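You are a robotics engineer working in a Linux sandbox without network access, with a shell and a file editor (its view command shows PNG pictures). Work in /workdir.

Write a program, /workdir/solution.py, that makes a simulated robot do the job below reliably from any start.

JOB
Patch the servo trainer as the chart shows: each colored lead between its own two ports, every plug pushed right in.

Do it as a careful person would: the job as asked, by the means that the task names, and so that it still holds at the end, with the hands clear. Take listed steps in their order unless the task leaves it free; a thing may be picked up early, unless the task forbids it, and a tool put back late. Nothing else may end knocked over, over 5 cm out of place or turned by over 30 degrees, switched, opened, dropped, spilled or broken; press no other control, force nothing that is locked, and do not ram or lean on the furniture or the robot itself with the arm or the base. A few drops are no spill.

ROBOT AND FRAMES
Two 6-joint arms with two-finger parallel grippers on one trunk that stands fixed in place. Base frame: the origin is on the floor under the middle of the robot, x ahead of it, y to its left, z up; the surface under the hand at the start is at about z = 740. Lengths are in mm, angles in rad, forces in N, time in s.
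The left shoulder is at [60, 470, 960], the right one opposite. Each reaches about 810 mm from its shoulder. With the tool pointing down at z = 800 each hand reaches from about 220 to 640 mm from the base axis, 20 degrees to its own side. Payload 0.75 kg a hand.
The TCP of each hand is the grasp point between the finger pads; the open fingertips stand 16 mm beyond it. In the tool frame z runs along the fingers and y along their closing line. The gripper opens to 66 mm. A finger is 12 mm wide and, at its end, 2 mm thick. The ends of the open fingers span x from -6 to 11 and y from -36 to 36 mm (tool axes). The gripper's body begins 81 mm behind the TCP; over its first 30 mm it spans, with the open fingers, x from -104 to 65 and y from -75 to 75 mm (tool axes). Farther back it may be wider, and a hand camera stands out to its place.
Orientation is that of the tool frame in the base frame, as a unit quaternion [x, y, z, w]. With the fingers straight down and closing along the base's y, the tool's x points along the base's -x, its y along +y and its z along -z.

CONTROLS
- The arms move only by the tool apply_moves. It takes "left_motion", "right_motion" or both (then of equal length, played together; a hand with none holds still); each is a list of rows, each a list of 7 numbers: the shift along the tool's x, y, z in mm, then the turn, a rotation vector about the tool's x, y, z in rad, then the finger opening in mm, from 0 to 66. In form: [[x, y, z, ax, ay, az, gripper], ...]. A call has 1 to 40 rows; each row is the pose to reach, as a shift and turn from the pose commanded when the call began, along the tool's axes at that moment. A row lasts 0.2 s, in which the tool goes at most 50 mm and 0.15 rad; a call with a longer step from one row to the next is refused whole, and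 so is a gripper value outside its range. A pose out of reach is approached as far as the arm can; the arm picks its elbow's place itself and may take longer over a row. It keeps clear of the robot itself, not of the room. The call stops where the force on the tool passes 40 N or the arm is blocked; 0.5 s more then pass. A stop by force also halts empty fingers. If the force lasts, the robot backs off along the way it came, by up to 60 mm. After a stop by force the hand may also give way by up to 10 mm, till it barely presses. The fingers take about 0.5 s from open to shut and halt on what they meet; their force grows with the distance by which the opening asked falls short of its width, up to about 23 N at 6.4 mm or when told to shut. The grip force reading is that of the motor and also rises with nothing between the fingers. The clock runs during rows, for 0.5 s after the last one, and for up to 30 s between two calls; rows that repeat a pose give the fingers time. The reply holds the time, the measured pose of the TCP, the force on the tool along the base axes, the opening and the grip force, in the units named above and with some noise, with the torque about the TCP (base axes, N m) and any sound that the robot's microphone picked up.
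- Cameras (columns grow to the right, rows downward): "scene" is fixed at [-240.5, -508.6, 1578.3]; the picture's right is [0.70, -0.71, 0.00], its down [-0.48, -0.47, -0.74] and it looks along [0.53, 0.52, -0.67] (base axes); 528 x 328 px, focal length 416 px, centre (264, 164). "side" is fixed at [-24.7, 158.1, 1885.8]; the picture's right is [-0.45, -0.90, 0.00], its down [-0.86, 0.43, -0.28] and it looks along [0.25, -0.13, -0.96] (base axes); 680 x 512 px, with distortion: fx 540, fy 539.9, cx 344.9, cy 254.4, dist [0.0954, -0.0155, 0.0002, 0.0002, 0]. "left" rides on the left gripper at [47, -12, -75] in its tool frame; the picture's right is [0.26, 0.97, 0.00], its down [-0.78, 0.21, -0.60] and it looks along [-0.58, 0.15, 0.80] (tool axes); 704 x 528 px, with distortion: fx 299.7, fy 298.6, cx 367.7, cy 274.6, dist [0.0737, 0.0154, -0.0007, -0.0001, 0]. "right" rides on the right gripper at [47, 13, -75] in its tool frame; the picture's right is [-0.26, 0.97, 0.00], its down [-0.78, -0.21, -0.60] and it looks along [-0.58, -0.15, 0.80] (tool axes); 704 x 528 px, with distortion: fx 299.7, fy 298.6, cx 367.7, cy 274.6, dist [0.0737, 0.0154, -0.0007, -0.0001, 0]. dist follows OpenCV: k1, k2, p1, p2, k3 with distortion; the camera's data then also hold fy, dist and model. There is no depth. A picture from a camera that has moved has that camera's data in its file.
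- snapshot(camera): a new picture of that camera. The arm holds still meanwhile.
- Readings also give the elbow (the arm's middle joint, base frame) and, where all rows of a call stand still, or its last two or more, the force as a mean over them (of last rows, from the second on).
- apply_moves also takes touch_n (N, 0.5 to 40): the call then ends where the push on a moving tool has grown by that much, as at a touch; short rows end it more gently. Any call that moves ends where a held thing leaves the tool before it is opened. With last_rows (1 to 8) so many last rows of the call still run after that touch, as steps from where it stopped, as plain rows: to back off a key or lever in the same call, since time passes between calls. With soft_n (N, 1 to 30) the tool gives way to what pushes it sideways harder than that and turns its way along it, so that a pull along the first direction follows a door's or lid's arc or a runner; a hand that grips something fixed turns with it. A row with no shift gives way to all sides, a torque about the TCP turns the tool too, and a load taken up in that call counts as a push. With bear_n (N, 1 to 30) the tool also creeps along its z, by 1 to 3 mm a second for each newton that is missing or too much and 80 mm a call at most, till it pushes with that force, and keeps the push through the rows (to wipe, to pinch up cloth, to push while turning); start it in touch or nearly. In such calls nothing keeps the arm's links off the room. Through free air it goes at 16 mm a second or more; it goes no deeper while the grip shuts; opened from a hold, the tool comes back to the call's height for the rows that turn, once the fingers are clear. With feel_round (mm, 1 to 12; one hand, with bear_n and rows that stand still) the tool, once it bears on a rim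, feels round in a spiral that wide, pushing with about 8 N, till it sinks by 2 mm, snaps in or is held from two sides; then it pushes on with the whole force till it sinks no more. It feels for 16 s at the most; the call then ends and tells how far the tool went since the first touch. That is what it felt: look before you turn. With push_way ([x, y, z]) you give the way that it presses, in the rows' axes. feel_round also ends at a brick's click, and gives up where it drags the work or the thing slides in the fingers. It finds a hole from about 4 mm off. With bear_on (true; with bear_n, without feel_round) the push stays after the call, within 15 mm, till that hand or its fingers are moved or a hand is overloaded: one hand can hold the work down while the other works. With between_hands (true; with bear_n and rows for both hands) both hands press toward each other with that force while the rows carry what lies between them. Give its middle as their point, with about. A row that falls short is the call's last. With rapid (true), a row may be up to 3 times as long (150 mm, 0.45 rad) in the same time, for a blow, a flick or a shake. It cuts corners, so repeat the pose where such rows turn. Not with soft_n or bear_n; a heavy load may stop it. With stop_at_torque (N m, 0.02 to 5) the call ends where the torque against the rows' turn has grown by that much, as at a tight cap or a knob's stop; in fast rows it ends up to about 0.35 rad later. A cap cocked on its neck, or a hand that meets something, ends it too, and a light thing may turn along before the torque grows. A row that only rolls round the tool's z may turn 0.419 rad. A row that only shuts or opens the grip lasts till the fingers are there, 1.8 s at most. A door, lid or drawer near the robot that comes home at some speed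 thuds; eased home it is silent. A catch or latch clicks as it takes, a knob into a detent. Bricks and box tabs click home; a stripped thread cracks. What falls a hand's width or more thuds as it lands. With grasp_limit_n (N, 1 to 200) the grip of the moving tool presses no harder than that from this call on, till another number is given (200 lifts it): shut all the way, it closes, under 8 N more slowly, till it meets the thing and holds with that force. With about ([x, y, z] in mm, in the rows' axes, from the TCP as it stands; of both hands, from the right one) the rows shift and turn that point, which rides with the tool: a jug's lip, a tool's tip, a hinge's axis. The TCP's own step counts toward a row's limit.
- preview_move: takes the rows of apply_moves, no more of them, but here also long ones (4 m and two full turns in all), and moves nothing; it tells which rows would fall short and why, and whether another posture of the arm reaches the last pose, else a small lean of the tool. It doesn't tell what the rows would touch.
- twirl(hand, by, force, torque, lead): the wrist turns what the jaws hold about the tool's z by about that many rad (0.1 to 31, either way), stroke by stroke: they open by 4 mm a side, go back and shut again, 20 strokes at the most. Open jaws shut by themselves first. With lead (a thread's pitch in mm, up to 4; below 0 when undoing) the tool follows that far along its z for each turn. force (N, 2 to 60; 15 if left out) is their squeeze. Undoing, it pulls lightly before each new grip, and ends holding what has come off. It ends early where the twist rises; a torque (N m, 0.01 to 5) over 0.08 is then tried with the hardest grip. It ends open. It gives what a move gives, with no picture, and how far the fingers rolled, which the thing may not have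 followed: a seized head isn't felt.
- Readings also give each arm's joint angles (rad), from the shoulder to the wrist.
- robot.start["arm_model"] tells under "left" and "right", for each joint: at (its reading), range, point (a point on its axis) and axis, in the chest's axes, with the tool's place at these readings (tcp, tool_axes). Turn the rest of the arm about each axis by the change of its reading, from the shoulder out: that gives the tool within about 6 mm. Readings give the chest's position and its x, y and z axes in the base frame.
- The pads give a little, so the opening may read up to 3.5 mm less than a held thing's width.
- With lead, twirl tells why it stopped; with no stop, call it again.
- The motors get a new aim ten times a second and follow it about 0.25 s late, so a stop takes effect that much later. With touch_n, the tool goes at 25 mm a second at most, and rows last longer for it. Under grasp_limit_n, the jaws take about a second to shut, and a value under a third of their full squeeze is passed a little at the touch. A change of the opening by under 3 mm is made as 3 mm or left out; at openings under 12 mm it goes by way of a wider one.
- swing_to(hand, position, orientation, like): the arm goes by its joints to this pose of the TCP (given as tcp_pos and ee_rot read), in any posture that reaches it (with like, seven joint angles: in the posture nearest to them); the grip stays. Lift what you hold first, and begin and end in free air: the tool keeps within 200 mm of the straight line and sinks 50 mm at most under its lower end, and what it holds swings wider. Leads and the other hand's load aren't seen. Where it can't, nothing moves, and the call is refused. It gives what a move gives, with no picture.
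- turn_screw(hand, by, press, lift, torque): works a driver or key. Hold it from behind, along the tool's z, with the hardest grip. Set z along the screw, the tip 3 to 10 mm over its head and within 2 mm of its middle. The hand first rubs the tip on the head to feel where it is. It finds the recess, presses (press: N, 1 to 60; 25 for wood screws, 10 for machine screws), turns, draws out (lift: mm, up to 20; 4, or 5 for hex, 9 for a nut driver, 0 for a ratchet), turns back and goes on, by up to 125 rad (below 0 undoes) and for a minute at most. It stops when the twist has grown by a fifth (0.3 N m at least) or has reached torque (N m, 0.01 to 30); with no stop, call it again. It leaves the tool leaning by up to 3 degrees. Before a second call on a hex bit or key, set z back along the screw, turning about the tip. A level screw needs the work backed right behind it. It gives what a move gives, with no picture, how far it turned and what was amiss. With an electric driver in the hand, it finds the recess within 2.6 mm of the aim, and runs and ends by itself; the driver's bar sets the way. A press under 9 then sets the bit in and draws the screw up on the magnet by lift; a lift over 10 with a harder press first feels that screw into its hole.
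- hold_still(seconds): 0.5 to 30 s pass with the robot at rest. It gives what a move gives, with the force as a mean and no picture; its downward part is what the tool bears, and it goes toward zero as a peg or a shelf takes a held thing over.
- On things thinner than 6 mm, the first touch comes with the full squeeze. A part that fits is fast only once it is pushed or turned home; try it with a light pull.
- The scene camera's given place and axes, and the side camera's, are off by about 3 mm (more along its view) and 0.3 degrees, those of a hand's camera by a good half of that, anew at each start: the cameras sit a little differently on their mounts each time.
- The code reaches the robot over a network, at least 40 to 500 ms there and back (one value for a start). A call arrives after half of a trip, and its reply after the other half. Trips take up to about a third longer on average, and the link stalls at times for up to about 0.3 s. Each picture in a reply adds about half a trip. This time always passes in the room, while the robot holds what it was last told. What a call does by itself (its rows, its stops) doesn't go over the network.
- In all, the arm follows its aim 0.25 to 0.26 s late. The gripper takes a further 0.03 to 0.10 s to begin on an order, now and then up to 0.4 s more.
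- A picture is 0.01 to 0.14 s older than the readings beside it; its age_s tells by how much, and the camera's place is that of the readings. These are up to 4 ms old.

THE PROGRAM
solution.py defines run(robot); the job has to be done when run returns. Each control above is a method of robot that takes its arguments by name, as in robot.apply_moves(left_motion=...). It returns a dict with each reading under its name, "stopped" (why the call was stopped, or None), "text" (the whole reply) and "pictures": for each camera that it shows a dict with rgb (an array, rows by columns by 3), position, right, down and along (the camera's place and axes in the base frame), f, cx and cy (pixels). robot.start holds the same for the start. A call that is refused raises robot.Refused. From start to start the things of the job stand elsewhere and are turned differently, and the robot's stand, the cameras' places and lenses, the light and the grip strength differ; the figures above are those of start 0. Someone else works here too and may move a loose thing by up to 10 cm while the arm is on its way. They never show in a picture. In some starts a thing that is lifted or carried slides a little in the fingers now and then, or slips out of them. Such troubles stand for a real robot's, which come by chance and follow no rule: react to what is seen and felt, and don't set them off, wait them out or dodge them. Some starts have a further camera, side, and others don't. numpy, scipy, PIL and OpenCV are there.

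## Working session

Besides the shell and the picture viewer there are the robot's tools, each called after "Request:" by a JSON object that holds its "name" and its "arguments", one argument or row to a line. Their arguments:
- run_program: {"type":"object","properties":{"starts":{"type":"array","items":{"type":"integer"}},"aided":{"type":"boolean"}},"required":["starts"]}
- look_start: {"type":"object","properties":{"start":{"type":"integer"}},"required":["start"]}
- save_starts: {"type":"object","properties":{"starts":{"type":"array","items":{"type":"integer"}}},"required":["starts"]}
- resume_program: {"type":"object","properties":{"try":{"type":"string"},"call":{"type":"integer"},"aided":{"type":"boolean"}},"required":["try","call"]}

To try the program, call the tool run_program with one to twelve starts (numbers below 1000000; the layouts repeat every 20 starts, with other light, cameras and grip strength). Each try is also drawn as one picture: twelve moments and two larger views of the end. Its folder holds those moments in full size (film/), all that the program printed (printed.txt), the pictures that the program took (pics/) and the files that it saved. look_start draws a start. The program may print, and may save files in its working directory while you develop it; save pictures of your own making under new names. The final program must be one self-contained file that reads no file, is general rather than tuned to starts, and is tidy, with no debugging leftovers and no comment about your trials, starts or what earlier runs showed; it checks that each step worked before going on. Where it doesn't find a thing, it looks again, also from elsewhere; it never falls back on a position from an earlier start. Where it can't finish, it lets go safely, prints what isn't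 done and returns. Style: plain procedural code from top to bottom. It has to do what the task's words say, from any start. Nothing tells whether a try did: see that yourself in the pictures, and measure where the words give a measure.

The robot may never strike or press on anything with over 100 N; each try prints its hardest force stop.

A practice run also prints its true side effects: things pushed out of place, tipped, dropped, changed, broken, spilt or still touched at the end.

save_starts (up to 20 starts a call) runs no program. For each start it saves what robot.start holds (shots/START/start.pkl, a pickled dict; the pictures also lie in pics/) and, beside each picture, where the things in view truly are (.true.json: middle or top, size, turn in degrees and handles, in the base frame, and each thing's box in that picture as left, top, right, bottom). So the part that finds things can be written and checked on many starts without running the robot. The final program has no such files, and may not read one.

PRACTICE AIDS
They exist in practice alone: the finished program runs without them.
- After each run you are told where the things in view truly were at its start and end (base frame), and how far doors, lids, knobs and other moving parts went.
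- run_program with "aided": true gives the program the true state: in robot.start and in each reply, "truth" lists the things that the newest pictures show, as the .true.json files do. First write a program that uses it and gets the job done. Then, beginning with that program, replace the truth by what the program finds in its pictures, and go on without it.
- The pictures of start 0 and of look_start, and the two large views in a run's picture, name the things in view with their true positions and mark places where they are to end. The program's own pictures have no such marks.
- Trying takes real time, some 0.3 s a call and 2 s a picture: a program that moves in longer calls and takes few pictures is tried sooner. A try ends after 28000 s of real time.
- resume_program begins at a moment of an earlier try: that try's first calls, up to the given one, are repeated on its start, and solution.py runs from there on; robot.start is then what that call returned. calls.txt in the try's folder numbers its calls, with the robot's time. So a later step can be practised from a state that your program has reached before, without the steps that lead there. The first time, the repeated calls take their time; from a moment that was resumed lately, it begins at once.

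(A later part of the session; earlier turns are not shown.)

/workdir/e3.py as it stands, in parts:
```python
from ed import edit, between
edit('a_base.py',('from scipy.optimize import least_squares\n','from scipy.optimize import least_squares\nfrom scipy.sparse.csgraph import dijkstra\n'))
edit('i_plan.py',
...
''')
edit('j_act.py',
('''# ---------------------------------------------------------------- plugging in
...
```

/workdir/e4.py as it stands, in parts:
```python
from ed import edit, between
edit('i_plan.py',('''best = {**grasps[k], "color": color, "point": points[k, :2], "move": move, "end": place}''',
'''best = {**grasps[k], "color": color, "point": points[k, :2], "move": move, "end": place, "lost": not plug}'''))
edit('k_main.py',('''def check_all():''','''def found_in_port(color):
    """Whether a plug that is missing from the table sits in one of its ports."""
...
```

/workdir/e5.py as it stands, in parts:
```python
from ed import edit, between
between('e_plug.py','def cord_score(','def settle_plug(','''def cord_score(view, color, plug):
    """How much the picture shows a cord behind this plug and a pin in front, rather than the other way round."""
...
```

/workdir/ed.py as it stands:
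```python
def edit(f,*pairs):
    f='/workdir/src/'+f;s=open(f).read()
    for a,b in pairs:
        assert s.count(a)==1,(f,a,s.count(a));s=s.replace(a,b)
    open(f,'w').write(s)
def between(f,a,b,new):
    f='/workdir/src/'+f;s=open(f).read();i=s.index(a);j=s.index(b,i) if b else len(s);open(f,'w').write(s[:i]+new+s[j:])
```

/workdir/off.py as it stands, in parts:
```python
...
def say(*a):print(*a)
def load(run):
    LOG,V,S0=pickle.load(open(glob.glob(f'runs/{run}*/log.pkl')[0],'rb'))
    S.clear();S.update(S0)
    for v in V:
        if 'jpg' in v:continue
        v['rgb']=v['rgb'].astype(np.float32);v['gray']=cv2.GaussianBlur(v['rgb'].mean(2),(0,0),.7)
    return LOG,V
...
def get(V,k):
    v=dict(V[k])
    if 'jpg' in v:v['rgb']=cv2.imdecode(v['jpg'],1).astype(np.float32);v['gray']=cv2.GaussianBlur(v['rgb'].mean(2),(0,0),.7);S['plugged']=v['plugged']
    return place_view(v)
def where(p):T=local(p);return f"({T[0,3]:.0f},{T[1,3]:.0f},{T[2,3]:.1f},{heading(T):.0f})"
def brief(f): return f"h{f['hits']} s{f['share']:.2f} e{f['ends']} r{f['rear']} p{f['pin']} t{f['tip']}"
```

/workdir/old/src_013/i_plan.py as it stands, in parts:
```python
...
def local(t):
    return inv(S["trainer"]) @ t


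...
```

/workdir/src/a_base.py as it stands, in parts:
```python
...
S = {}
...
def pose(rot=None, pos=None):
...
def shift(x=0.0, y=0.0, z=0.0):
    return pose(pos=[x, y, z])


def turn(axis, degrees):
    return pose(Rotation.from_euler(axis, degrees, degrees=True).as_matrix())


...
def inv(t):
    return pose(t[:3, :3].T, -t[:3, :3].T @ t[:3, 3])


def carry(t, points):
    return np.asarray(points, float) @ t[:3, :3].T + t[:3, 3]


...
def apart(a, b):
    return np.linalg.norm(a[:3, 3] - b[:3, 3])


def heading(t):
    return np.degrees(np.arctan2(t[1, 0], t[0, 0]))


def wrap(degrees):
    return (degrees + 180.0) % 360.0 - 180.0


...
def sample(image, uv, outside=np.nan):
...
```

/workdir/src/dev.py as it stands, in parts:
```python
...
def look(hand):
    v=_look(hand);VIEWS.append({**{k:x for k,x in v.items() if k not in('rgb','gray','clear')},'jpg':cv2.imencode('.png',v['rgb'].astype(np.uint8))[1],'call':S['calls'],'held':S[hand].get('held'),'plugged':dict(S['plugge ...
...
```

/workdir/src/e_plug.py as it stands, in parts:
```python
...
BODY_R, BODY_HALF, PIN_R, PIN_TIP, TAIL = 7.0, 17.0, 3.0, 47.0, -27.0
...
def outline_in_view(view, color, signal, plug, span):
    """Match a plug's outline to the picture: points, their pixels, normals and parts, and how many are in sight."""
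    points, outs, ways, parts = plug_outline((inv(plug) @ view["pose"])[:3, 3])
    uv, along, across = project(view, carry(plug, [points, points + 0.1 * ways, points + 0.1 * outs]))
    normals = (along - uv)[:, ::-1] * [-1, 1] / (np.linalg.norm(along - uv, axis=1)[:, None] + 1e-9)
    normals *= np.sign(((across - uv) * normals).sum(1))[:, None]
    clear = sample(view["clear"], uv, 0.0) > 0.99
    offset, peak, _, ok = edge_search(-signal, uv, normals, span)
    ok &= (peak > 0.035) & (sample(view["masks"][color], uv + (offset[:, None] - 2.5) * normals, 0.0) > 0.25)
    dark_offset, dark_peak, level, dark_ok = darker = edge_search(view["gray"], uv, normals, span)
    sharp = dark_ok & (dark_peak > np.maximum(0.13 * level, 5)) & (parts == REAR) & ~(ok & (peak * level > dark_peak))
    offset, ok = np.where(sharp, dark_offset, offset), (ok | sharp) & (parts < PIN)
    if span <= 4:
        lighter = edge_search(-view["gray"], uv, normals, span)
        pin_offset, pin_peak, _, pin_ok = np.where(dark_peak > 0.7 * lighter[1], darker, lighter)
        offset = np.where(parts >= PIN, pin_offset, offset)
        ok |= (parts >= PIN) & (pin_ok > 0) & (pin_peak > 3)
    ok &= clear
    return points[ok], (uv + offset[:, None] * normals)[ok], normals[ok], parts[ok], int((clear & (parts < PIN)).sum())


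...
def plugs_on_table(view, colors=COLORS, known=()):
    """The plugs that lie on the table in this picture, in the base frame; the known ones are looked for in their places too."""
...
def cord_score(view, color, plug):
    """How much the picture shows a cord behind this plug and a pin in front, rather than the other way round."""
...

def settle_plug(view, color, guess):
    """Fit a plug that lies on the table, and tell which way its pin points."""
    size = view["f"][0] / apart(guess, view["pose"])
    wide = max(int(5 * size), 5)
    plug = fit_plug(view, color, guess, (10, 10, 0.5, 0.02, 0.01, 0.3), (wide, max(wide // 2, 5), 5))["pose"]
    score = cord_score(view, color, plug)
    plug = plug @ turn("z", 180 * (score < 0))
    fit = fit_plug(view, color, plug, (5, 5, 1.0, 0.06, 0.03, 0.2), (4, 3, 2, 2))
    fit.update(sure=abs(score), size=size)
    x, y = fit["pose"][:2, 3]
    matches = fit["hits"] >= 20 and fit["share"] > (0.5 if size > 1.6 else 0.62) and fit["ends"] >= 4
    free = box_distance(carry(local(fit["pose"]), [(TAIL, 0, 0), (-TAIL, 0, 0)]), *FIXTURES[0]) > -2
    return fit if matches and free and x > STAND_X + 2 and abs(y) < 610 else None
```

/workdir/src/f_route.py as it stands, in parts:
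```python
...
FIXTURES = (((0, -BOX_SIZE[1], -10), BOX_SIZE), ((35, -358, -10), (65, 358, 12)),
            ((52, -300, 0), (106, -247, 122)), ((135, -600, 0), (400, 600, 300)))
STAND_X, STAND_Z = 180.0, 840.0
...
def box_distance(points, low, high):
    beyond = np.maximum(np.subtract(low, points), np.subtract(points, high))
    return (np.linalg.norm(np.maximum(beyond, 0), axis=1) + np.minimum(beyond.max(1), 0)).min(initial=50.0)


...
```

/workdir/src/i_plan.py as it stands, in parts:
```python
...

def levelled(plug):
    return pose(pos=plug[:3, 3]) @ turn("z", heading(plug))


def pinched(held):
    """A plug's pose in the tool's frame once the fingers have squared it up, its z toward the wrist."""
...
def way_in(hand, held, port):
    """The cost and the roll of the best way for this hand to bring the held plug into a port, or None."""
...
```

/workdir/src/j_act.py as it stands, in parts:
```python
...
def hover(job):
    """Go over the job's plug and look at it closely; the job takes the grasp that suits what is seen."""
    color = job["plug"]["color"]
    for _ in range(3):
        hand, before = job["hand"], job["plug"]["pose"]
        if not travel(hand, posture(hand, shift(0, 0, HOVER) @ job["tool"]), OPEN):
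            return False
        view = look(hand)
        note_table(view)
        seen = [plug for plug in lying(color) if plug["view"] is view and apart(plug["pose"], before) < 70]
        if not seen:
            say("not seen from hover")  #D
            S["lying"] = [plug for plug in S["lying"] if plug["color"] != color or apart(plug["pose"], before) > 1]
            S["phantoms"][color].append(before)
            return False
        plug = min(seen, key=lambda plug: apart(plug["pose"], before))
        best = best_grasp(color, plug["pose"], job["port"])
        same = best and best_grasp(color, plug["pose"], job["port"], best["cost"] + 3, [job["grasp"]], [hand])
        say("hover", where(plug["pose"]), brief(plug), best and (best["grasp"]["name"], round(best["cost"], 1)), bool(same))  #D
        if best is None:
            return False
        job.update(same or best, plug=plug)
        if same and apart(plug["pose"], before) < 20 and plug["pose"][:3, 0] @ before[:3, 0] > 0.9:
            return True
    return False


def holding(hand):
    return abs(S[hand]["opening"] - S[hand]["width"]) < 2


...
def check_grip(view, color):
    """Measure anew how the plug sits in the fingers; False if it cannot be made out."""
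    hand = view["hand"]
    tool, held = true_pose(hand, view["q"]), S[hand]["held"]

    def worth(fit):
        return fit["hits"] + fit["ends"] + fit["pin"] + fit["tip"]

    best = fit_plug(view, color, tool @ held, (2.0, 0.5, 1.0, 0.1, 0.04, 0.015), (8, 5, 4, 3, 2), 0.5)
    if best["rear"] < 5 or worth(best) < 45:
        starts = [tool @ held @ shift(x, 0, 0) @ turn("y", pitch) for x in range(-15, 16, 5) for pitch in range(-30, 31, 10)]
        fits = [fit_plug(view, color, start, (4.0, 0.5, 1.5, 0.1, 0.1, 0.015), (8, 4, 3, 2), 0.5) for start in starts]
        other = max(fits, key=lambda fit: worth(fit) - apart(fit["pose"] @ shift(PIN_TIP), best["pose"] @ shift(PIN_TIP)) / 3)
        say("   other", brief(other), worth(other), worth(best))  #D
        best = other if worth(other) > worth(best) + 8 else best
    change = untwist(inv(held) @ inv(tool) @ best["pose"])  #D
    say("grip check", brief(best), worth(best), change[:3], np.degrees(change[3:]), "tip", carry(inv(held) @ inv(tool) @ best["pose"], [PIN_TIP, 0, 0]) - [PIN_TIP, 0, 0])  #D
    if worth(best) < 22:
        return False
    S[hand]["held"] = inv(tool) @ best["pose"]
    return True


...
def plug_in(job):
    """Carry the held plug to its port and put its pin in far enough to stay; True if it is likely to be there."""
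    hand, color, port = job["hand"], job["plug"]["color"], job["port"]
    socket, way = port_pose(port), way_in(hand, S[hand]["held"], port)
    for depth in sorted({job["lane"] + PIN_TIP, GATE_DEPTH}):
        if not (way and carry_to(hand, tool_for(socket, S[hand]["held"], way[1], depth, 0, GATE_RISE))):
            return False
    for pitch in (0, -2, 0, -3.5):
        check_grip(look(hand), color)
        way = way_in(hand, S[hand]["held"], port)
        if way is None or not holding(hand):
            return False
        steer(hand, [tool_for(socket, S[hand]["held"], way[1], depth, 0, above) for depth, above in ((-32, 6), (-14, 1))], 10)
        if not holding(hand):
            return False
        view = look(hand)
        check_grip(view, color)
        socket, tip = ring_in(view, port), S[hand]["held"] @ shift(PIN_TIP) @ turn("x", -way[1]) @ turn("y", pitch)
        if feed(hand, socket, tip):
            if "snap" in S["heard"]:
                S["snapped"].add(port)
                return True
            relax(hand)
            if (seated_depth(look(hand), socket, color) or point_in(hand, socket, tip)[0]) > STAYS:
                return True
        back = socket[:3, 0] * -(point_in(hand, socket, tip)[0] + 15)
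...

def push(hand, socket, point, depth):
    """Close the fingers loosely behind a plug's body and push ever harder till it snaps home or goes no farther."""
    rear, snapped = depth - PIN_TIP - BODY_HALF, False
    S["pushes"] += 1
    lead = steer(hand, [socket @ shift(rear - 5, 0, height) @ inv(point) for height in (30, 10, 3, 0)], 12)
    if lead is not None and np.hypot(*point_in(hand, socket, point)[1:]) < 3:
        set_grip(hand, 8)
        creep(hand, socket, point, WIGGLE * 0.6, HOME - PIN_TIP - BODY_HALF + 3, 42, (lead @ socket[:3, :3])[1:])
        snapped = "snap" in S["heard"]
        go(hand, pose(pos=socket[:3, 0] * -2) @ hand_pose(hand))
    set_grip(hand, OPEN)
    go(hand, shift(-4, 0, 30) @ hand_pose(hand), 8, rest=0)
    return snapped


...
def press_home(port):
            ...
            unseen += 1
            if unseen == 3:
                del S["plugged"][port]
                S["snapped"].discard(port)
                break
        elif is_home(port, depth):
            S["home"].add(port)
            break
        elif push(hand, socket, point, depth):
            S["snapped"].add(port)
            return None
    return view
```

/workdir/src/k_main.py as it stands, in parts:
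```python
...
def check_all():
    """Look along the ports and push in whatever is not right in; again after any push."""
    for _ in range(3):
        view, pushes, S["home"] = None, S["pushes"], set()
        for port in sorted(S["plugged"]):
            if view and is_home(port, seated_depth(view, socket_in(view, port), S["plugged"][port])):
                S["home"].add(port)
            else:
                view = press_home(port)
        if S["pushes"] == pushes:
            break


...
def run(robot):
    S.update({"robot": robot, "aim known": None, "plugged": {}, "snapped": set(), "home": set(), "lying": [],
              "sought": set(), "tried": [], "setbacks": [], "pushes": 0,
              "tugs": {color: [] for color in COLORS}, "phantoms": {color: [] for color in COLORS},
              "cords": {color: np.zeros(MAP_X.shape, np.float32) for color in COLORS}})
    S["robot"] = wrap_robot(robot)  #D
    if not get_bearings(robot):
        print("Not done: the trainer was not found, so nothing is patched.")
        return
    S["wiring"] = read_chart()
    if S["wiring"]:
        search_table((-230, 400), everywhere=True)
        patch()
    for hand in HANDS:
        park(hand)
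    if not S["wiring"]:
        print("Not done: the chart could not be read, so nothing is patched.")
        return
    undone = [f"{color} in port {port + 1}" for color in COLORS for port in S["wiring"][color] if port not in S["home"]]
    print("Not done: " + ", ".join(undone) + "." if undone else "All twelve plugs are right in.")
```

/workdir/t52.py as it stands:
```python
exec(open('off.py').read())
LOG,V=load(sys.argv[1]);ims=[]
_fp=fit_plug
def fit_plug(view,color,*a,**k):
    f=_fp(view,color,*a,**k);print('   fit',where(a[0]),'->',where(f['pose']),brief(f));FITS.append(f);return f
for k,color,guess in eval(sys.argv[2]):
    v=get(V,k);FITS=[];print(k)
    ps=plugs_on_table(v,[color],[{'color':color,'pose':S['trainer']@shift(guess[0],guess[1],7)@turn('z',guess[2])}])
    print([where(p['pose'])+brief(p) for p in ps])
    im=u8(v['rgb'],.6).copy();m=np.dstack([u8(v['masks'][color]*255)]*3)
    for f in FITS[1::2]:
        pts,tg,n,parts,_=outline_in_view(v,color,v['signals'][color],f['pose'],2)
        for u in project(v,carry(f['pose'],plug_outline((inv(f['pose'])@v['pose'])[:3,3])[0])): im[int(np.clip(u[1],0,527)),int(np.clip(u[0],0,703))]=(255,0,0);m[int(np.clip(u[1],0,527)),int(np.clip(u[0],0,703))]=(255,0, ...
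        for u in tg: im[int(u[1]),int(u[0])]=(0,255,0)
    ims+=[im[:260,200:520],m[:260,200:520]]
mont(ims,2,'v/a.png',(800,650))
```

View /workdir/v/a.png

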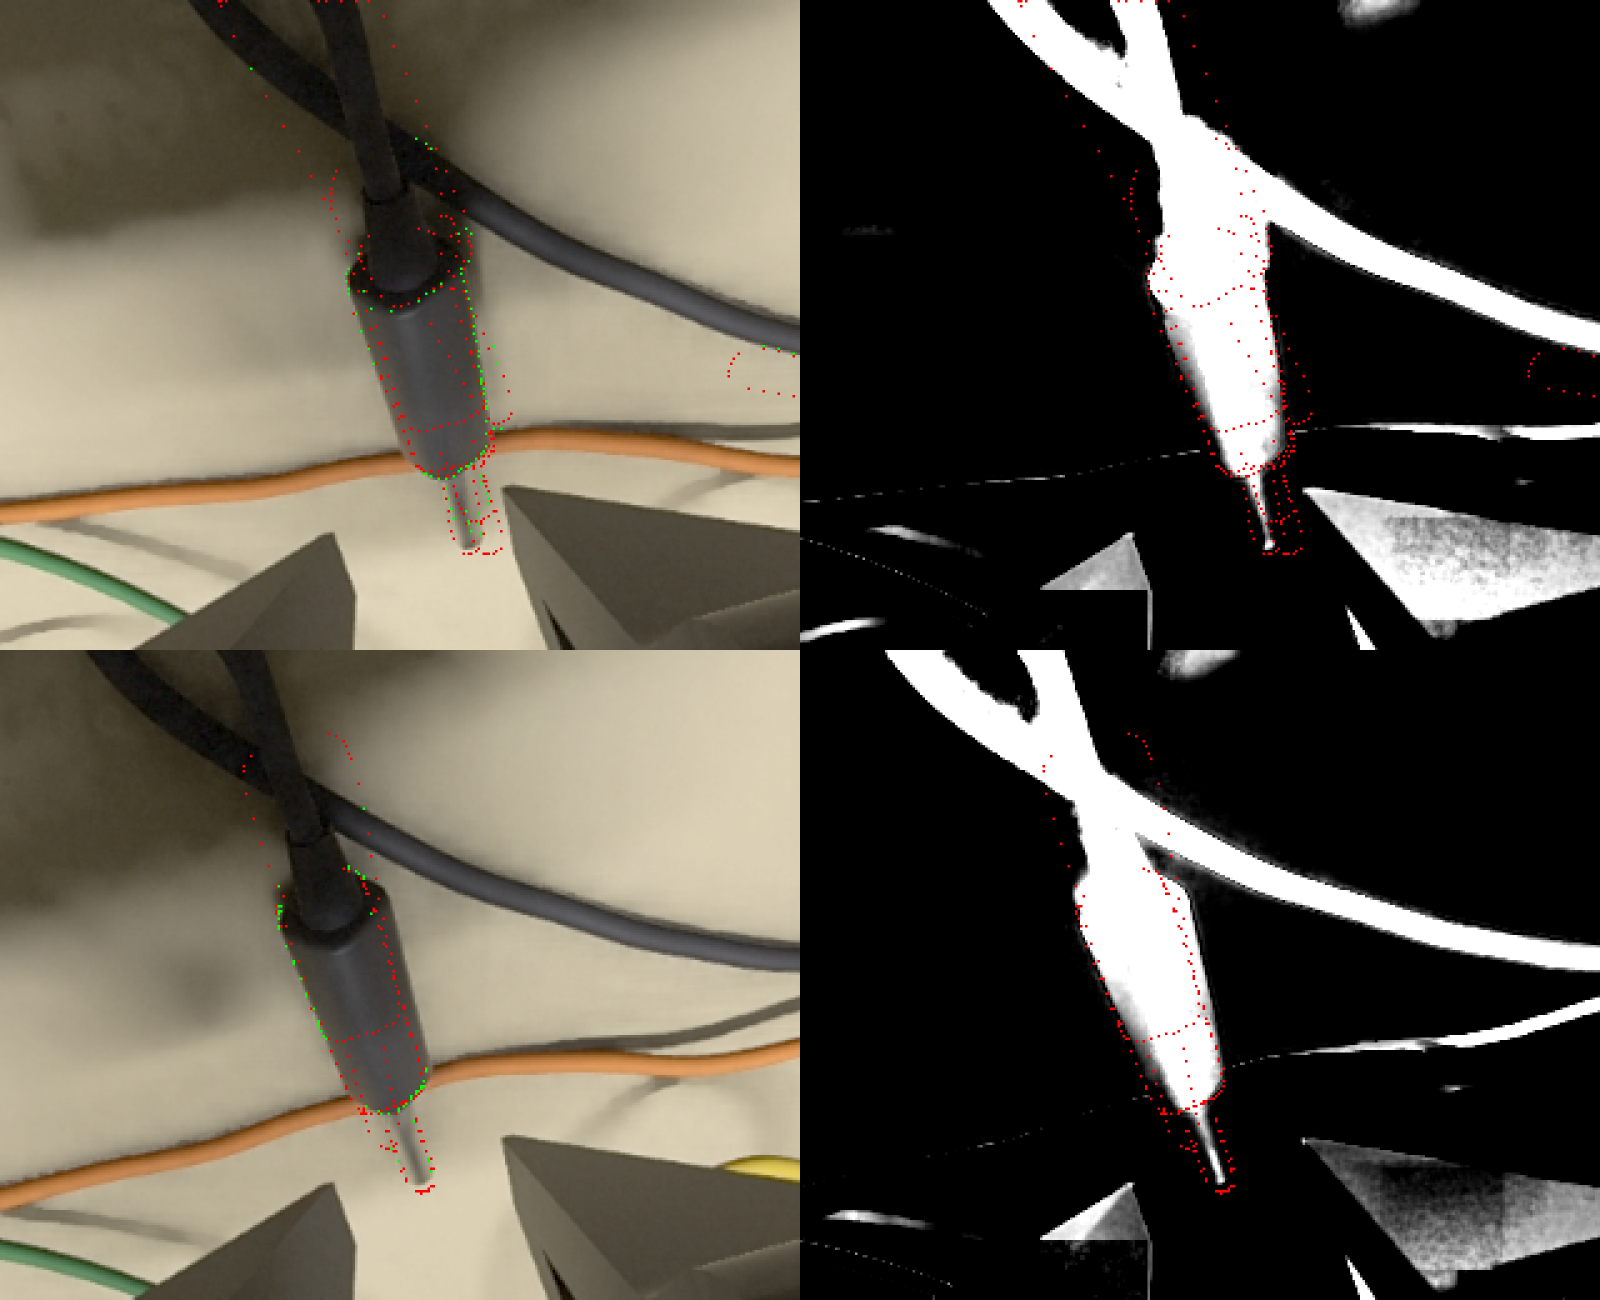

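```bash
cd /workdir; cat > e6.py <<'EOF'
from ed import edit, between
between('e_plug.py','def settle_plug(',None,'''def settle_plug(view, color, guess):
    """Fit a plug that lies on the table or, seen from close by, on a cord, and tell which way its pin points."""
    size = view["f"][0] / apart(guess, view["pose"])
    wide, fits = max(int(5 * size), 5), []
    for height, doubt in ((0, 1), (4, 3)) if size > 1.6 else ((0, 1),):
        first = shift(0, 0, S["trainer"][2, 3] + BODY_R + height - guess[2, 3]) @ levelled(guess)
        plug = fit_plug(view, color, first, (10, 10, 0.5 * doubt, 0.02, 0.01 * doubt, 0.3), (wide, max(wide // 2, 5), 5))["pose"]
        score = cord_score(view, color, plug)
        fit = fit_plug(view, color, plug @ turn("z", 180 * (score < 0)), (5, 5, 1.0, 0.06, 0.03 * doubt, 0.2), (4, 3, 2, 2))
        fits.append({**fit, "sure": abs(score), "merit": fit["hits"] - 1.5 * height})
    fit = max(fits, key=lambda fit: fit["merit"])
    x, y = fit["pose"][:2, 3]
    matches = fit["hits"] >= 20 and fit["share"] > (0.5 if size > 1.6 else 0.62) and fit["ends"] >= 4
    free = box_distance(carry(local(fit["pose"]), [(TAIL, 0, 0), (-TAIL, 0, 0)]), *FIXTURES[0]) > -2
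    return fit if matches and free and x > STAND_X + 2 and abs(y) < 610 else None
''')
edit('e_plug.py',('''    ok &= (peak > 0.035) & (sample(view["masks"][color], uv + (offset[:, None] - 2.5) * normals, 0.0) > 0.25)
''','''    inside = 2.5 + np.array([0, 2.0 * view["f"][0] / apart(plug, view["pose"]) * (color == "black")])[:, None, None]
    ok &= (peak > 0.035) & (sample(view["masks"][color], uv + (offset[:, None] - inside) * normals, 0.0).max(0) > 0.25)
'''))
edit('i_plan.py',('''def levelled(plug):
    return pose(pos=plug[:3, 3]) @ turn("z", heading(plug))


''',''))
edit('a_base.py',('''def wrap(degrees):''','''def levelled(t):
    return pose(pos=t[:3, 3]) @ turn("z", heading(t))


def wrap(degrees):'''))
edit('j_act.py',('''    """Measure anew how the plug sits in the fingers; False if it cannot be made out."""''','''    """Measure anew how the plug sits in the fingers; False if it turns out to be back to front."""'''),
('''    if worth(best) < 22:
        return False
    S[hand]["held"] = inv(tool) @ best["pose"]
    return True''','''    if cord_score(view, color, best["pose"]) < -0.5:
        say("REVERSED")  #D
        S[hand]["held"] = held @ turn("z", 180)
        return False
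    if worth(best) >= 22:
        S[hand]["held"] = inv(tool) @ best["pose"]
    return True'''),
('''        check_grip(look(hand), color)
        way = way_in(hand, S[hand]["held"], port)
        if way is None or not holding(hand):''','''        way = check_grip(look(hand), color) and way_in(hand, S[hand]["held"], port)
        if not (way and holding(hand)):'''),
('''        if not holding(hand):
            return False
        view = look(hand)
        check_grip(view, color)
''','''        view = look(hand)
        if not (holding(hand) and check_grip(view, color)):
            return False
'''),
('''def push(hand, socket, point, depth):''','''def push(hand, socket, point, depth):'''),
('''    S["pushes"] += 1
''',''),
('''        elif push(hand, socket, point, depth):
            S["snapped"].add(port)
            return None
''','''        elif S["pushes"].count(port) == 8:
            break
        else:
            S["pushes"].append(port)
            if push(hand, socket, point, depth):
                S["snapped"].add(port)
                return None
'''))
edit('k_main.py',('view, pushes, S["home"] = None, S["pushes"], set()','view, pushes, S["home"] = None, len(S["pushes"]), set()'),
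('if S["pushes"] == pushes:','if len(S["pushes"]) == pushes:'),('"pushes": 0,','"pushes": [],'))
EOF
python3 e6.py; python3 t52.py 019_start46 "[(60,'black',(-189,47,4)),(62,'black',(-189,47,4))]" | grep -v "   fit"; grep -n '"size"' src/*.py; cat > t53.py <<'EOF'
exec(open('off.py').read())
import re
# hover views: was the job's plug found
for run in sys.argv[1].split(','):
    LOG,V=load(run);color=None
    for l in open(f'runs/{run}/log.txt'):
        m=re.match(r'\[\d+ v(\d+)\] (JOB (\w+) (\S+)|hover (\S+)|not seen)',l)
        if not m: continue
        if m[3]: color=m[3];g=eval(m[4]);continue
        k=int(m[1]);v=get(V,k)
        ps=plugs_on_table(v,[color],[{'color':color,'pose':S['trainer']@shift(g[0],g[1],7)@turn('z',g[3])}])
        new=[where(p['pose'])+' '+brief(p) for p in ps]
        old=' '.join(l.split()[3:9]) if m[5] else 'NOT SEEN '+str(g)
        if not m[5] or not ps or min(np.abs(np.array(eval(where(p['pose'])))-eval(m[5])).max() for p in ps)>1.9: print(run,k,color,old,'->',new,flush=True)
EOF
(python3 t53.py 019_start46,017_start41,014_start23 & python3 t53.py 017_start47,017_start46,017_start44,014_start32; wait)
```

```text
60
[]
62
['(-188,48,7.0,5)h26 s0.53 e14 r5 p0 t0']
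017_start47 80 black (-207,-148,7.1,70) h29 s0.59 e17 r8 p13 -> ['(-209,-151,11.3,69) h39 s0.80 e15 r6 p14 t5']
019_start46 60 black NOT SEEN (-189, 47, 7.0, 4) -> []
019_start46 62 black NOT SEEN (-189, 47, 7.1, 4) -> ['(-188,48,7.0,5) h26 s0.53 e14 r5 p0 t0']
019_start46 97 black (-191,-186,7.3,111) h24 s0.51 e15 r6 p8 -> ['(-191,-189,11.4,-72) h35 s0.81 e15 r8 p11 t0']
019_start46 100 black (-146,-120,7.2,29) h27 s0.66 e14 r7 p2 -> ['(-146,-120,7.2,-151) h27 s0.66 e14 r7 p3 t0']
019_start46 108 black NOT SEEN (-39, -121, 7.0, 164) -> []
019_start46 110 black NOT SEEN (-35, -125, 7.1, 162) -> []
019_start46 146 black (-143,-209,6.9,-73) h30 s0.64 e14 r7 p4 -> ['(-143,-210,6.8,108) h23 s0.56 e9 r1 p10 t0']
019_start46 150 black NOT SEEN (-144, -211, 7.0, -70) -> []
019_start46 154 black (-144,-211,7.1,-71) h31 s0.76 e16 r7 p5 -> ['(-139,-226,7.1,-70) h27 s0.66 e12 r6 p1 t0', '(-144,-211,7.0,109) h33 s0.69 e18 r9 p3 t0']
019_start46 155 black (-144,-211,7.1,-68) h22 s0.54 e11 r8 p0 -> ['(-144,-211,7.0,112) h24 s0.59 e11 r8 p0 t0']
019_start46 166 black NOT SEEN (-48, -136, 7.0, 150) -> ['(-52,-136,11.6,144) h39 s0.95 e15 r7 p9 t0']
019_start46 168 black NOT SEEN (-49, -140, 7.0, 160) -> []
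019_start46 201 black (-139,-149,6.9,-23) h43 s0.90 e19 r9 p2 -> ['(-139,-148,7.0,157) h43 s1.00 e19 r9 p16 t1']
019_start46 214 black (-28,-112,6.8,-99) h29 s0.83 e6 r2 p4 -> ['(-28,-112,7.0,82) h37 s0.86 e16 r5 p7 t1']
019_start46 215 black (-29,-112,6.8,-98) h35 s0.92 e14 r5 p3 -> ['(-29,-112,6.8,81) h36 s0.97 e13 r8 p0 t0']
019_start46 222 black (-134,-122,6.8,137) h34 s0.71 e21 r9 p11 -> ['(-132,-126,11.3,137) h37 s0.77 e13 r1 p8 t2']
017_start41 32 green NOT SEEN (-139, 188, 7.0, 101) -> []
017_start41 64 red (-273,123,6.8,-91) h34 s0.69 e19 r7 p14 -> ['(-273,121,6.9,-91) h38 s0.78 e21 r7 p16 t5']
017_start41 177 black NOT SEEN (-315, 12, 7.0, 40) -> []
014_start32 175 orange (-12,-306,7.1,-87) h29 s0.69 e13 r6 p4 -> ['(-12,-310,11.1,-88) h37 s0.90 e13 r6 p18 t5']
014_start23 118 green (-19,21,7.1,2) h25 s0.52 e13 r3 p3 -> []
014_start23 128 yellow (-146,161,7.2,13) h31 s0.66 e16 r4 p1 -> ['(-148,160,10.9,12) h40 s0.83 e16 r3 p12 t5']
014_start23 177 black (-50,-241,6.9,170) h33 s0.80 e15 r8 p1 -> ['(-51,-241,6.9,-10) h42 s0.88 e19 r7 p5 t1']
```

```bash
cd /workdir; python3 t52.py 019_start46 "[(60,'black',(-189,47,4))]" | head -30; cp v/a.png v/b.png;  python3 t52.py 014_start23 "[(118,'green',(-19,21,2))]" | head
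```

```text
60
   fit (-196,49,7.0,8) -> (-196,50,7.0,1) h11 s0.22 e2 r2 p0 t0
   fit (-196,50,7.0,1) -> (-197,50,7.0,2) h13 s0.27 e3 r3 p3 t2
   fit (-196,49,11.0,8) -> (-192,49,11.2,3) h19 s0.40 e8 r3 p0 t0
   fit (-192,49,11.2,3) -> (-192,50,11.1,3) h23 s0.47 e12 r5 p3 t0
   fit (-192,49,7.0,0) -> (-189,49,7.1,3) h13 s0.27 e11 r1 p0 t0
   fit (-189,49,7.1,3) -> (-189,50,7.3,3) h22 s0.46 e10 r1 p6 t0
   fit (-192,49,11.0,0) -> (-192,49,11.2,3) h17 s0.35 e8 r3 p0 t0
   fit (-192,49,11.2,3) -> (-192,50,11.1,3) h23 s0.47 e12 r5 p3 t0
   fit (-180,50,7.0,8) -> (-188,49,7.0,7) h22 s0.47 e14 r5 p0 t0
   fit (-188,49,7.0,7) -> (-187,49,7.0,6) h22 s0.47 e14 r5 p5 t0
   fit (-180,50,11.0,8) -> (-188,49,11.1,6) h14 s0.30 e5 r5 p0 t0
   fit (-188,49,11.1,6) -> (-191,49,11.1,5) h19 s0.40 e9 r4 p6 t0
   fit (-216,48,7.0,22) -> (-220,46,7.0,19) h9 s0.24 e7 r0 p0 t0
   fit (-220,46,7.0,19) -> (-220,46,7.0,19) h12 s0.32 e8 r0 p4 t1
   fit (-216,48,11.0,22) -> (-218,47,11.0,16) h8 s0.18 e6 r0 p0 t0
   fit (-218,47,11.0,16) -> (-218,47,10.9,15) h9 s0.21 e6 r0 p4 t3
   fit (-158,140,7.0,68) -> (-154,140,7.0,65) h11 s0.24 e3 r1 p0 t0
   fit (-154,140,7.0,-115) -> (-154,140,7.1,-116) h17 s0.41 e5 r3 p6 t0
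   fit (-158,140,11.0,68) -> (-156,142,11.1,64) h13 s0.28 e3 r0 p0 t0
   fit (-156,142,11.1,-116) -> (-156,142,11.1,-116) h17 s0.41 e5 r3 p9 t0
   fit (-153,151,7.0,60) -> (-152,152,7.0,56) h4 s0.09 e4 r1 p0 t0
   fit (-152,152,7.0,56) -> (-153,151,6.9,55) h5 s0.11 e5 r1 p1 t0
   fit (-153,151,11.0,60) -> (-151,150,11.1,63) h14 s0.30 e3 r1 p0 t0
   fit (-151,150,11.1,-117) -> (-151,150,11.1,-118) h15 s0.37 e3 r2 p5 t0
   fit (-189,47,7.0,4) -> (-188,49,7.0,6) h22 s0.46 e14 r4 p0 t0
   fit (-188,49,7.0,6) -> (-187,49,7.0,6) h22 s0.47 e14 r5 p5 t0
   fit (-189,47,11.0,4) -> (-192,49,11.2,3) h16 s0.33 e8 r3 p0 t0
   fit (-192,49,11.2,3) -> (-192,50,11.1,2) h22 s0.45 e11 r4 p3 t0
[]
118
   fit (-22,22,7.0,-0) -> (-18,22,7.0,-4) h22 s0.46 e17 r4 p0 t0
   fit (-18,22,7.0,-4) -> (-18,22,7.1,-4) h22 s0.46 e17 r4 p0 t0
   fit (-22,22,11.0,-0) -> (-22,22,11.2,-3) h21 s0.45 e16 r5 p0 t0
   fit (-22,22,11.2,-3) -> (-23,22,11.4,-3) h23 s0.49 e16 r5 p4 t0
   fit (-27,24,7.0,7) -> (-31,23,7.0,10) h9 s0.18 e4 r2 p0 t0
   fit (-31,23,7.0,-170) -> (-31,22,7.2,-169) h10 s0.25 e7 r2 p0 t0
   fit (-27,24,11.0,7) -> (-22,23,11.2,4) h23 s0.48 e12 r3 p0 t0
   fit (-22,23,11.2,4) -> (-22,23,11.3,5) h24 s0.50 e13 r3 p8 t0
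   fit (-19,21,7.0,2) -> (-18,21,7.0,2) h25 s0.52 e13 r3 p0 t0
```

View /workdir/v/b.png

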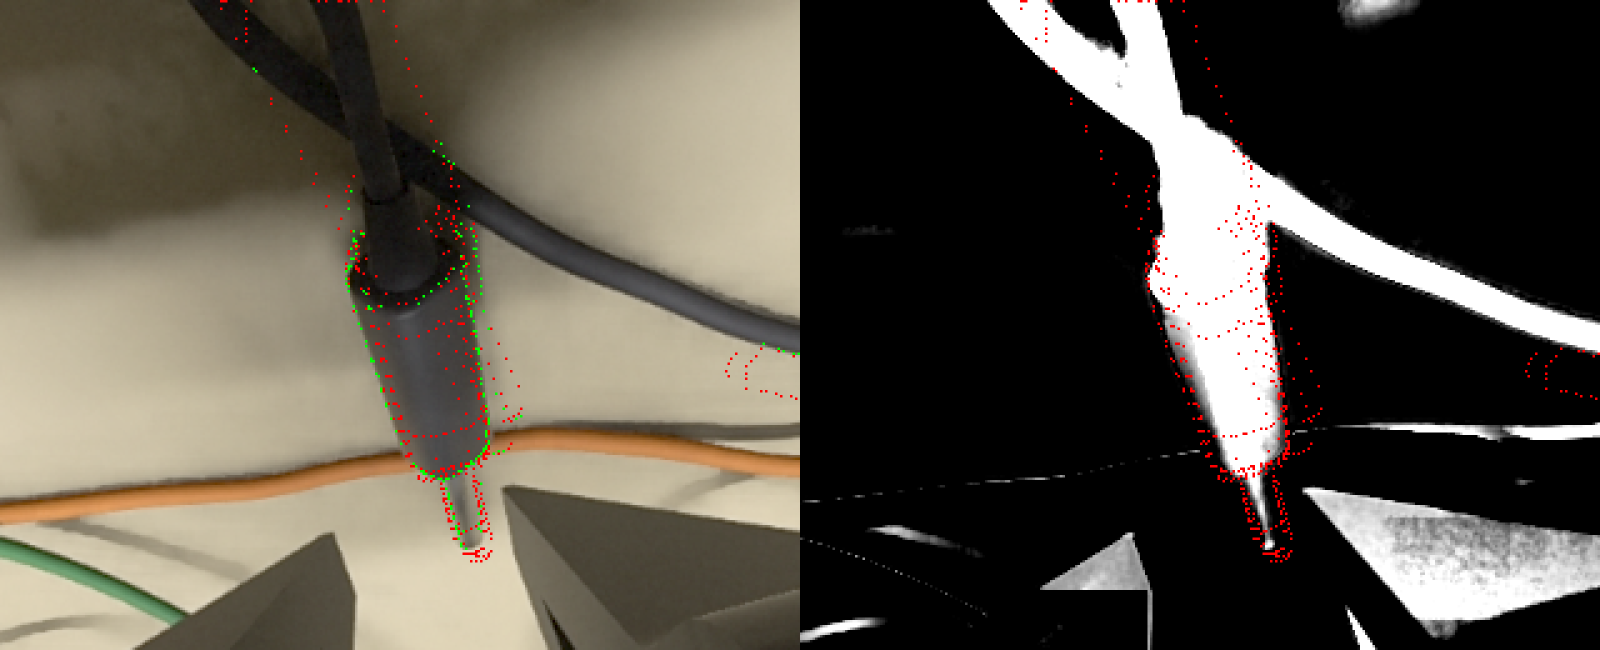

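```bash
cd /workdir; cat > e7.py <<'EOF'
from ed import edit, between
between('e_plug.py','def settle_plug(','    fit = max(fits, key=lambda fit: fit["merit"])','''def settle_plug(view, color, guess):
    """Fit a plug that lies flat or, seen from close by, on a cord or on its edge, and tell which way its pin points."""
    size = view["f"][0] / apart(guess, view["pose"])
    wide, fits = max(int(5 * size), 5), []
    for height, roll, doubt in ((0, 0, 1), (4, 0, 3), (1, 45, 3))[:3 if size > 1.6 else 1]:
        first = shift(0, 0, S["trainer"][2, 3] + BODY_R + height - guess[2, 3]) @ levelled(guess) @ turn("x", roll)
        spread = np.array([(10, 10, 0.5, 0.02, 0.01, 0.3), (5, 5, 1.0, 0.06, 0.03, 0.2)]) * [1, 1, doubt, doubt ** 2, doubt, 1]
        if roll:
            spread[:, 1:3], spread[:, 4:] = 3.0, 0.12
        plug = fit_plug(view, color, first, spread[0], (wide, max(wide // 2, 5), 5))["pose"]
        score = cord_score(view, color, levelled(plug))
        fit = fit_plug(view, color, plug @ turn("z", 180 * (score < 0)), spread[1], (4, 3, 2, 2))
        fits.append({**fit, "sure": abs(score), "merit": fit["hits"] - 2 * doubt})
''')
EOF
python3 e7.py; python3 t52.py 019_start46 "[(60,'black',(-189,47,4)),(62,'black',(-189,47,4))]" | tail -22;(python3 t53.py 019_start46,017_start41,014_start23 & python3 t53.py 017_start47,017_start46,017_start44,014_start32; wait)
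```

```text
   fit (-151,150,9.3,-118) -> (-151,150,9.4,-118) h16 s0.39 e4 r2 p5 t2
['(-192,49,11.6,3)h32 s0.68 e11 r4 p4 t0']
62
   fit (-192,49,7.0,8) -> (-188,49,7.0,6) h21 s0.43 e15 r5 p0 t0
   fit (-188,49,7.0,6) -> (-188,48,7.0,5) h24 s0.49 e14 r5 p6 t0
   fit (-192,49,11.0,8) -> (-191,48,11.0,5) h18 s0.38 e10 r4 p0 t0
   fit (-191,48,11.0,5) -> (-191,49,10.8,3) h37 s0.80 e15 r1 p2 t0
   fit (-192,49,8.0,8) -> (-188,49,8.0,3) h42 s0.93 e20 r5 p0 t0
   fit (-188,49,8.0,3) -> (-189,49,8.2,3) h44 s0.96 e20 r6 p1 t0
   fit (-190,49,7.0,0) -> (-188,49,7.0,5) h21 s0.43 e15 r5 p0 t0
   fit (-188,49,7.0,5) -> (-188,48,7.0,5) h24 s0.49 e14 r5 p0 t0
   fit (-190,49,11.0,0) -> (-192,48,11.1,4) h23 s0.49 e8 r3 p0 t0
   fit (-192,48,11.1,4) -> (-192,48,11.6,3) h37 s0.79 e15 r3 p2 t0
   fit (-190,49,8.0,0) -> (-188,49,7.9,2) h41 s0.91 e18 r4 p0 t0
   fit (-188,49,7.9,2) -> (-189,49,8.2,3) h43 s0.93 e20 r6 p1 t0
   fit (-205,49,7.0,0) -> (-202,48,7.0,-2) h11 s0.23 e5 r1 p0 t0
   fit (-202,48,7.0,-2) -> (-201,49,7.1,-3) h9 s0.19 e6 r1 p2 t0
   fit (-205,49,11.0,0) -> (-200,48,11.3,1) h12 s0.26 e5 r0 p0 t0
   fit (-200,48,11.3,1) -> (-200,48,12.3,2) h25 s0.53 e7 r5 p6 t2
   fit (-205,49,8.0,0) -> (-201,49,8.2,1) h17 s0.37 e1 r0 p0 t0
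   fit (-201,49,8.2,1) -> (-199,48,8.4,3) h17 s0.37 e1 r0 p2 t1
['(-189,49,8.2,3)h44 s0.96 e20 r6 p1 t0', '(-200,48,12.3,2)h25 s0.53 e7 r5 p6 t2']
017_start47 80 black (-207,-148,7.1,70) h29 s0.59 e17 r8 p13 -> ['(-208,-149,9.3,69) h47 s1.00 e23 r8 p15 t5']
019_start46 60 black NOT SEEN (-189, 47, 7.0, 4) -> ['(-192,49,11.6,3) h32 s0.68 e11 r4 p4 t0']
019_start46 62 black NOT SEEN (-189, 47, 7.1, 4) -> ['(-189,49,8.2,3) h44 s0.96 e20 r6 p1 t0', '(-200,48,12.3,2) h25 s0.53 e7 r5 p6 t2']
019_start46 97 black (-191,-186,7.3,111) h24 s0.51 e15 r6 p8 -> ['(-190,-188,10.8,-72) h39 s0.97 e15 r6 p5 t0']
019_start46 100 black (-146,-120,7.2,29) h27 s0.66 e14 r7 p2 -> ['(-148,-121,8.7,-155) h37 s0.90 e16 r6 p7 t0', '(-159,-126,8.7,-157) h21 s0.53 e4 r1 p0 t0']
019_start46 108 black NOT SEEN (-39, -121, 7.0, 164) -> []
019_start46 110 black NOT SEEN (-35, -125, 7.1, 162) -> ['(-24,-129,9.2,162) h24 s0.60 e9 r5 p10 t2']
019_start46 146 black (-143,-209,6.9,-73) h30 s0.64 e14 r7 p4 -> ['(-143,-210,6.8,108) h23 s0.56 e9 r1 p10 t0']
019_start46 150 black NOT SEEN (-144, -211, 7.0, -70) -> []
019_start46 154 black (-144,-211,7.1,-71) h31 s0.76 e16 r7 p5 -> ['(-139,-226,7.1,-70) h27 s0.66 e12 r6 p1 t0', '(-144,-211,7.0,109) h33 s0.69 e18 r9 p3 t0']
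019_start46 155 black (-144,-211,7.1,-68) h22 s0.54 e11 r8 p0 -> ['(-144,-211,7.0,112) h24 s0.59 e11 r8 p0 t0']
019_start46 166 black NOT SEEN (-48, -136, 7.0, 150) -> ['(-52,-136,12.7,144) h39 s0.97 e15 r6 p8 t0']
019_start46 168 black NOT SEEN (-49, -140, 7.0, 160) -> []
019_start46 201 black (-139,-149,6.9,-23) h43 s0.90 e19 r9 p2 -> ['(-139,-148,7.0,157) h43 s1.00 e19 r9 p16 t1']
019_start46 214 black (-28,-112,6.8,-99) h29 s0.83 e6 r2 p4 -> ['(-28,-112,7.0,82) h37 s0.86 e16 r5 p7 t1']
019_start46 215 black (-29,-112,6.8,-98) h35 s0.92 e14 r5 p3 -> ['(-29,-112,6.8,81) h36 s0.97 e13 r8 p0 t0']
019_start46 217 black (-27,-114,7.0,94) h21 s0.58 e7 r3 p0 -> ['(-27,-116,8.1,93) h30 s0.75 e9 r2 p2 t1']
019_start46 222 black (-134,-122,6.8,137) h34 s0.71 e21 r9 p11 -> ['(-133,-124,9.7,137) h40 s0.85 e16 r2 p12 t4']
014_start32 42 blue (-47,-113,7.2,2) h28 s0.60 e8 r2 p16 -> ['(-49,-112,9.1,2) h43 s0.91 e20 r5 p16 t5']
017_start41 32 green NOT SEEN (-139, 188, 7.0, 101) -> []
014_start32 73 green (-35,51,7.1,-54) h26 s0.54 e11 r3 p6 -> ['(-33,50,6.3,-53) h32 s0.70 e16 r1 p9 t3']
017_start41 64 red (-273,123,6.8,-91) h34 s0.69 e19 r7 p14 -> ['(-273,121,6.9,-91) h38 s0.78 e21 r7 p16 t5']
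014_start32 129 green (-154,16,7.0,118) h27 s0.56 e12 r4 p3 -> ['(-154,17,6.5,115) h44 s0.96 e20 r5 p6 t0']
014_start32 141 green (-44,21,7.2,6) h33 s0.67 e15 r5 p7 -> ['(-44,21,6.8,4) h40 s0.85 e18 r4 p6 t1']
017_start41 177 black NOT SEEN (-315, 12, 7.0, 40) -> []
014_start32 175 orange (-12,-306,7.1,-87) h29 s0.69 e13 r6 p4 -> ['(-12,-306,7.3,-89) h42 s1.00 e18 r8 p14 t0']
014_start32 177 orange (-12,-306,7.1,-86) h26 s0.62 e14 r6 p5 -> ['(-12,-310,11.3,-89) h41 s1.00 e17 r7 p19 t5']
014_start23 85 blue (-162,-84,6.9,-30) h25 s0.52 e13 r4 p1 -> ['(-161,-86,6.6,-28) h44 s0.96 e21 r6 p8 t5']
014_start32 181 orange (-12,-305,7.2,-87) h34 s0.83 e12 r7 p11 -> ['(-12,-305,7.2,-89) h40 s1.00 e16 r7 p16 t4']
014_start32 183 orange (-12,-306,7.1,-86) h29 s0.71 e15 r6 p5 -> ['(-12,-306,7.2,-89) h41 s1.00 e17 r7 p16 t1']
014_start23 118 green (-19,21,7.1,2) h25 s0.52 e13 r3 p3 -> []
014_start23 128 yellow (-146,161,7.2,13) h31 s0.66 e16 r4 p1 -> ['(-148,161,10.2,11) h41 s0.87 e18 r3 p7 t0']
014_start32 196 orange (-12,-305,7.1,-86) h33 s0.77 e16 r7 p6 -> ['(-12,-305,6.9,-89) h39 s0.97 e15 r7 p15 t0']
014_start32 200 orange (-12,-305,7.1,-87) h36 s0.88 e13 r7 p14 -> ['(-12,-306,7.3,-89) h41 s1.00 e17 r8 p15 t4']
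014_start32 202 orange (-12,-306,7.1,-86) h28 s0.68 e15 r6 p2 -> ['(-12,-306,7.1,-89) h42 s1.00 e18 r8 p17 t3']
014_start32 207 orange (-12,-305,7.0,-87) h27 s0.87 e7 r2 p14 -> ['(-12,-306,7.6,-89) h33 s1.00 e15 r6 p16 t4']
014_start23 177 black (-50,-241,6.9,170) h33 s0.80 e15 r8 p1 -> ['(-51,-241,6.9,-10) h42 s0.88 e19 r7 p5 t1']
```

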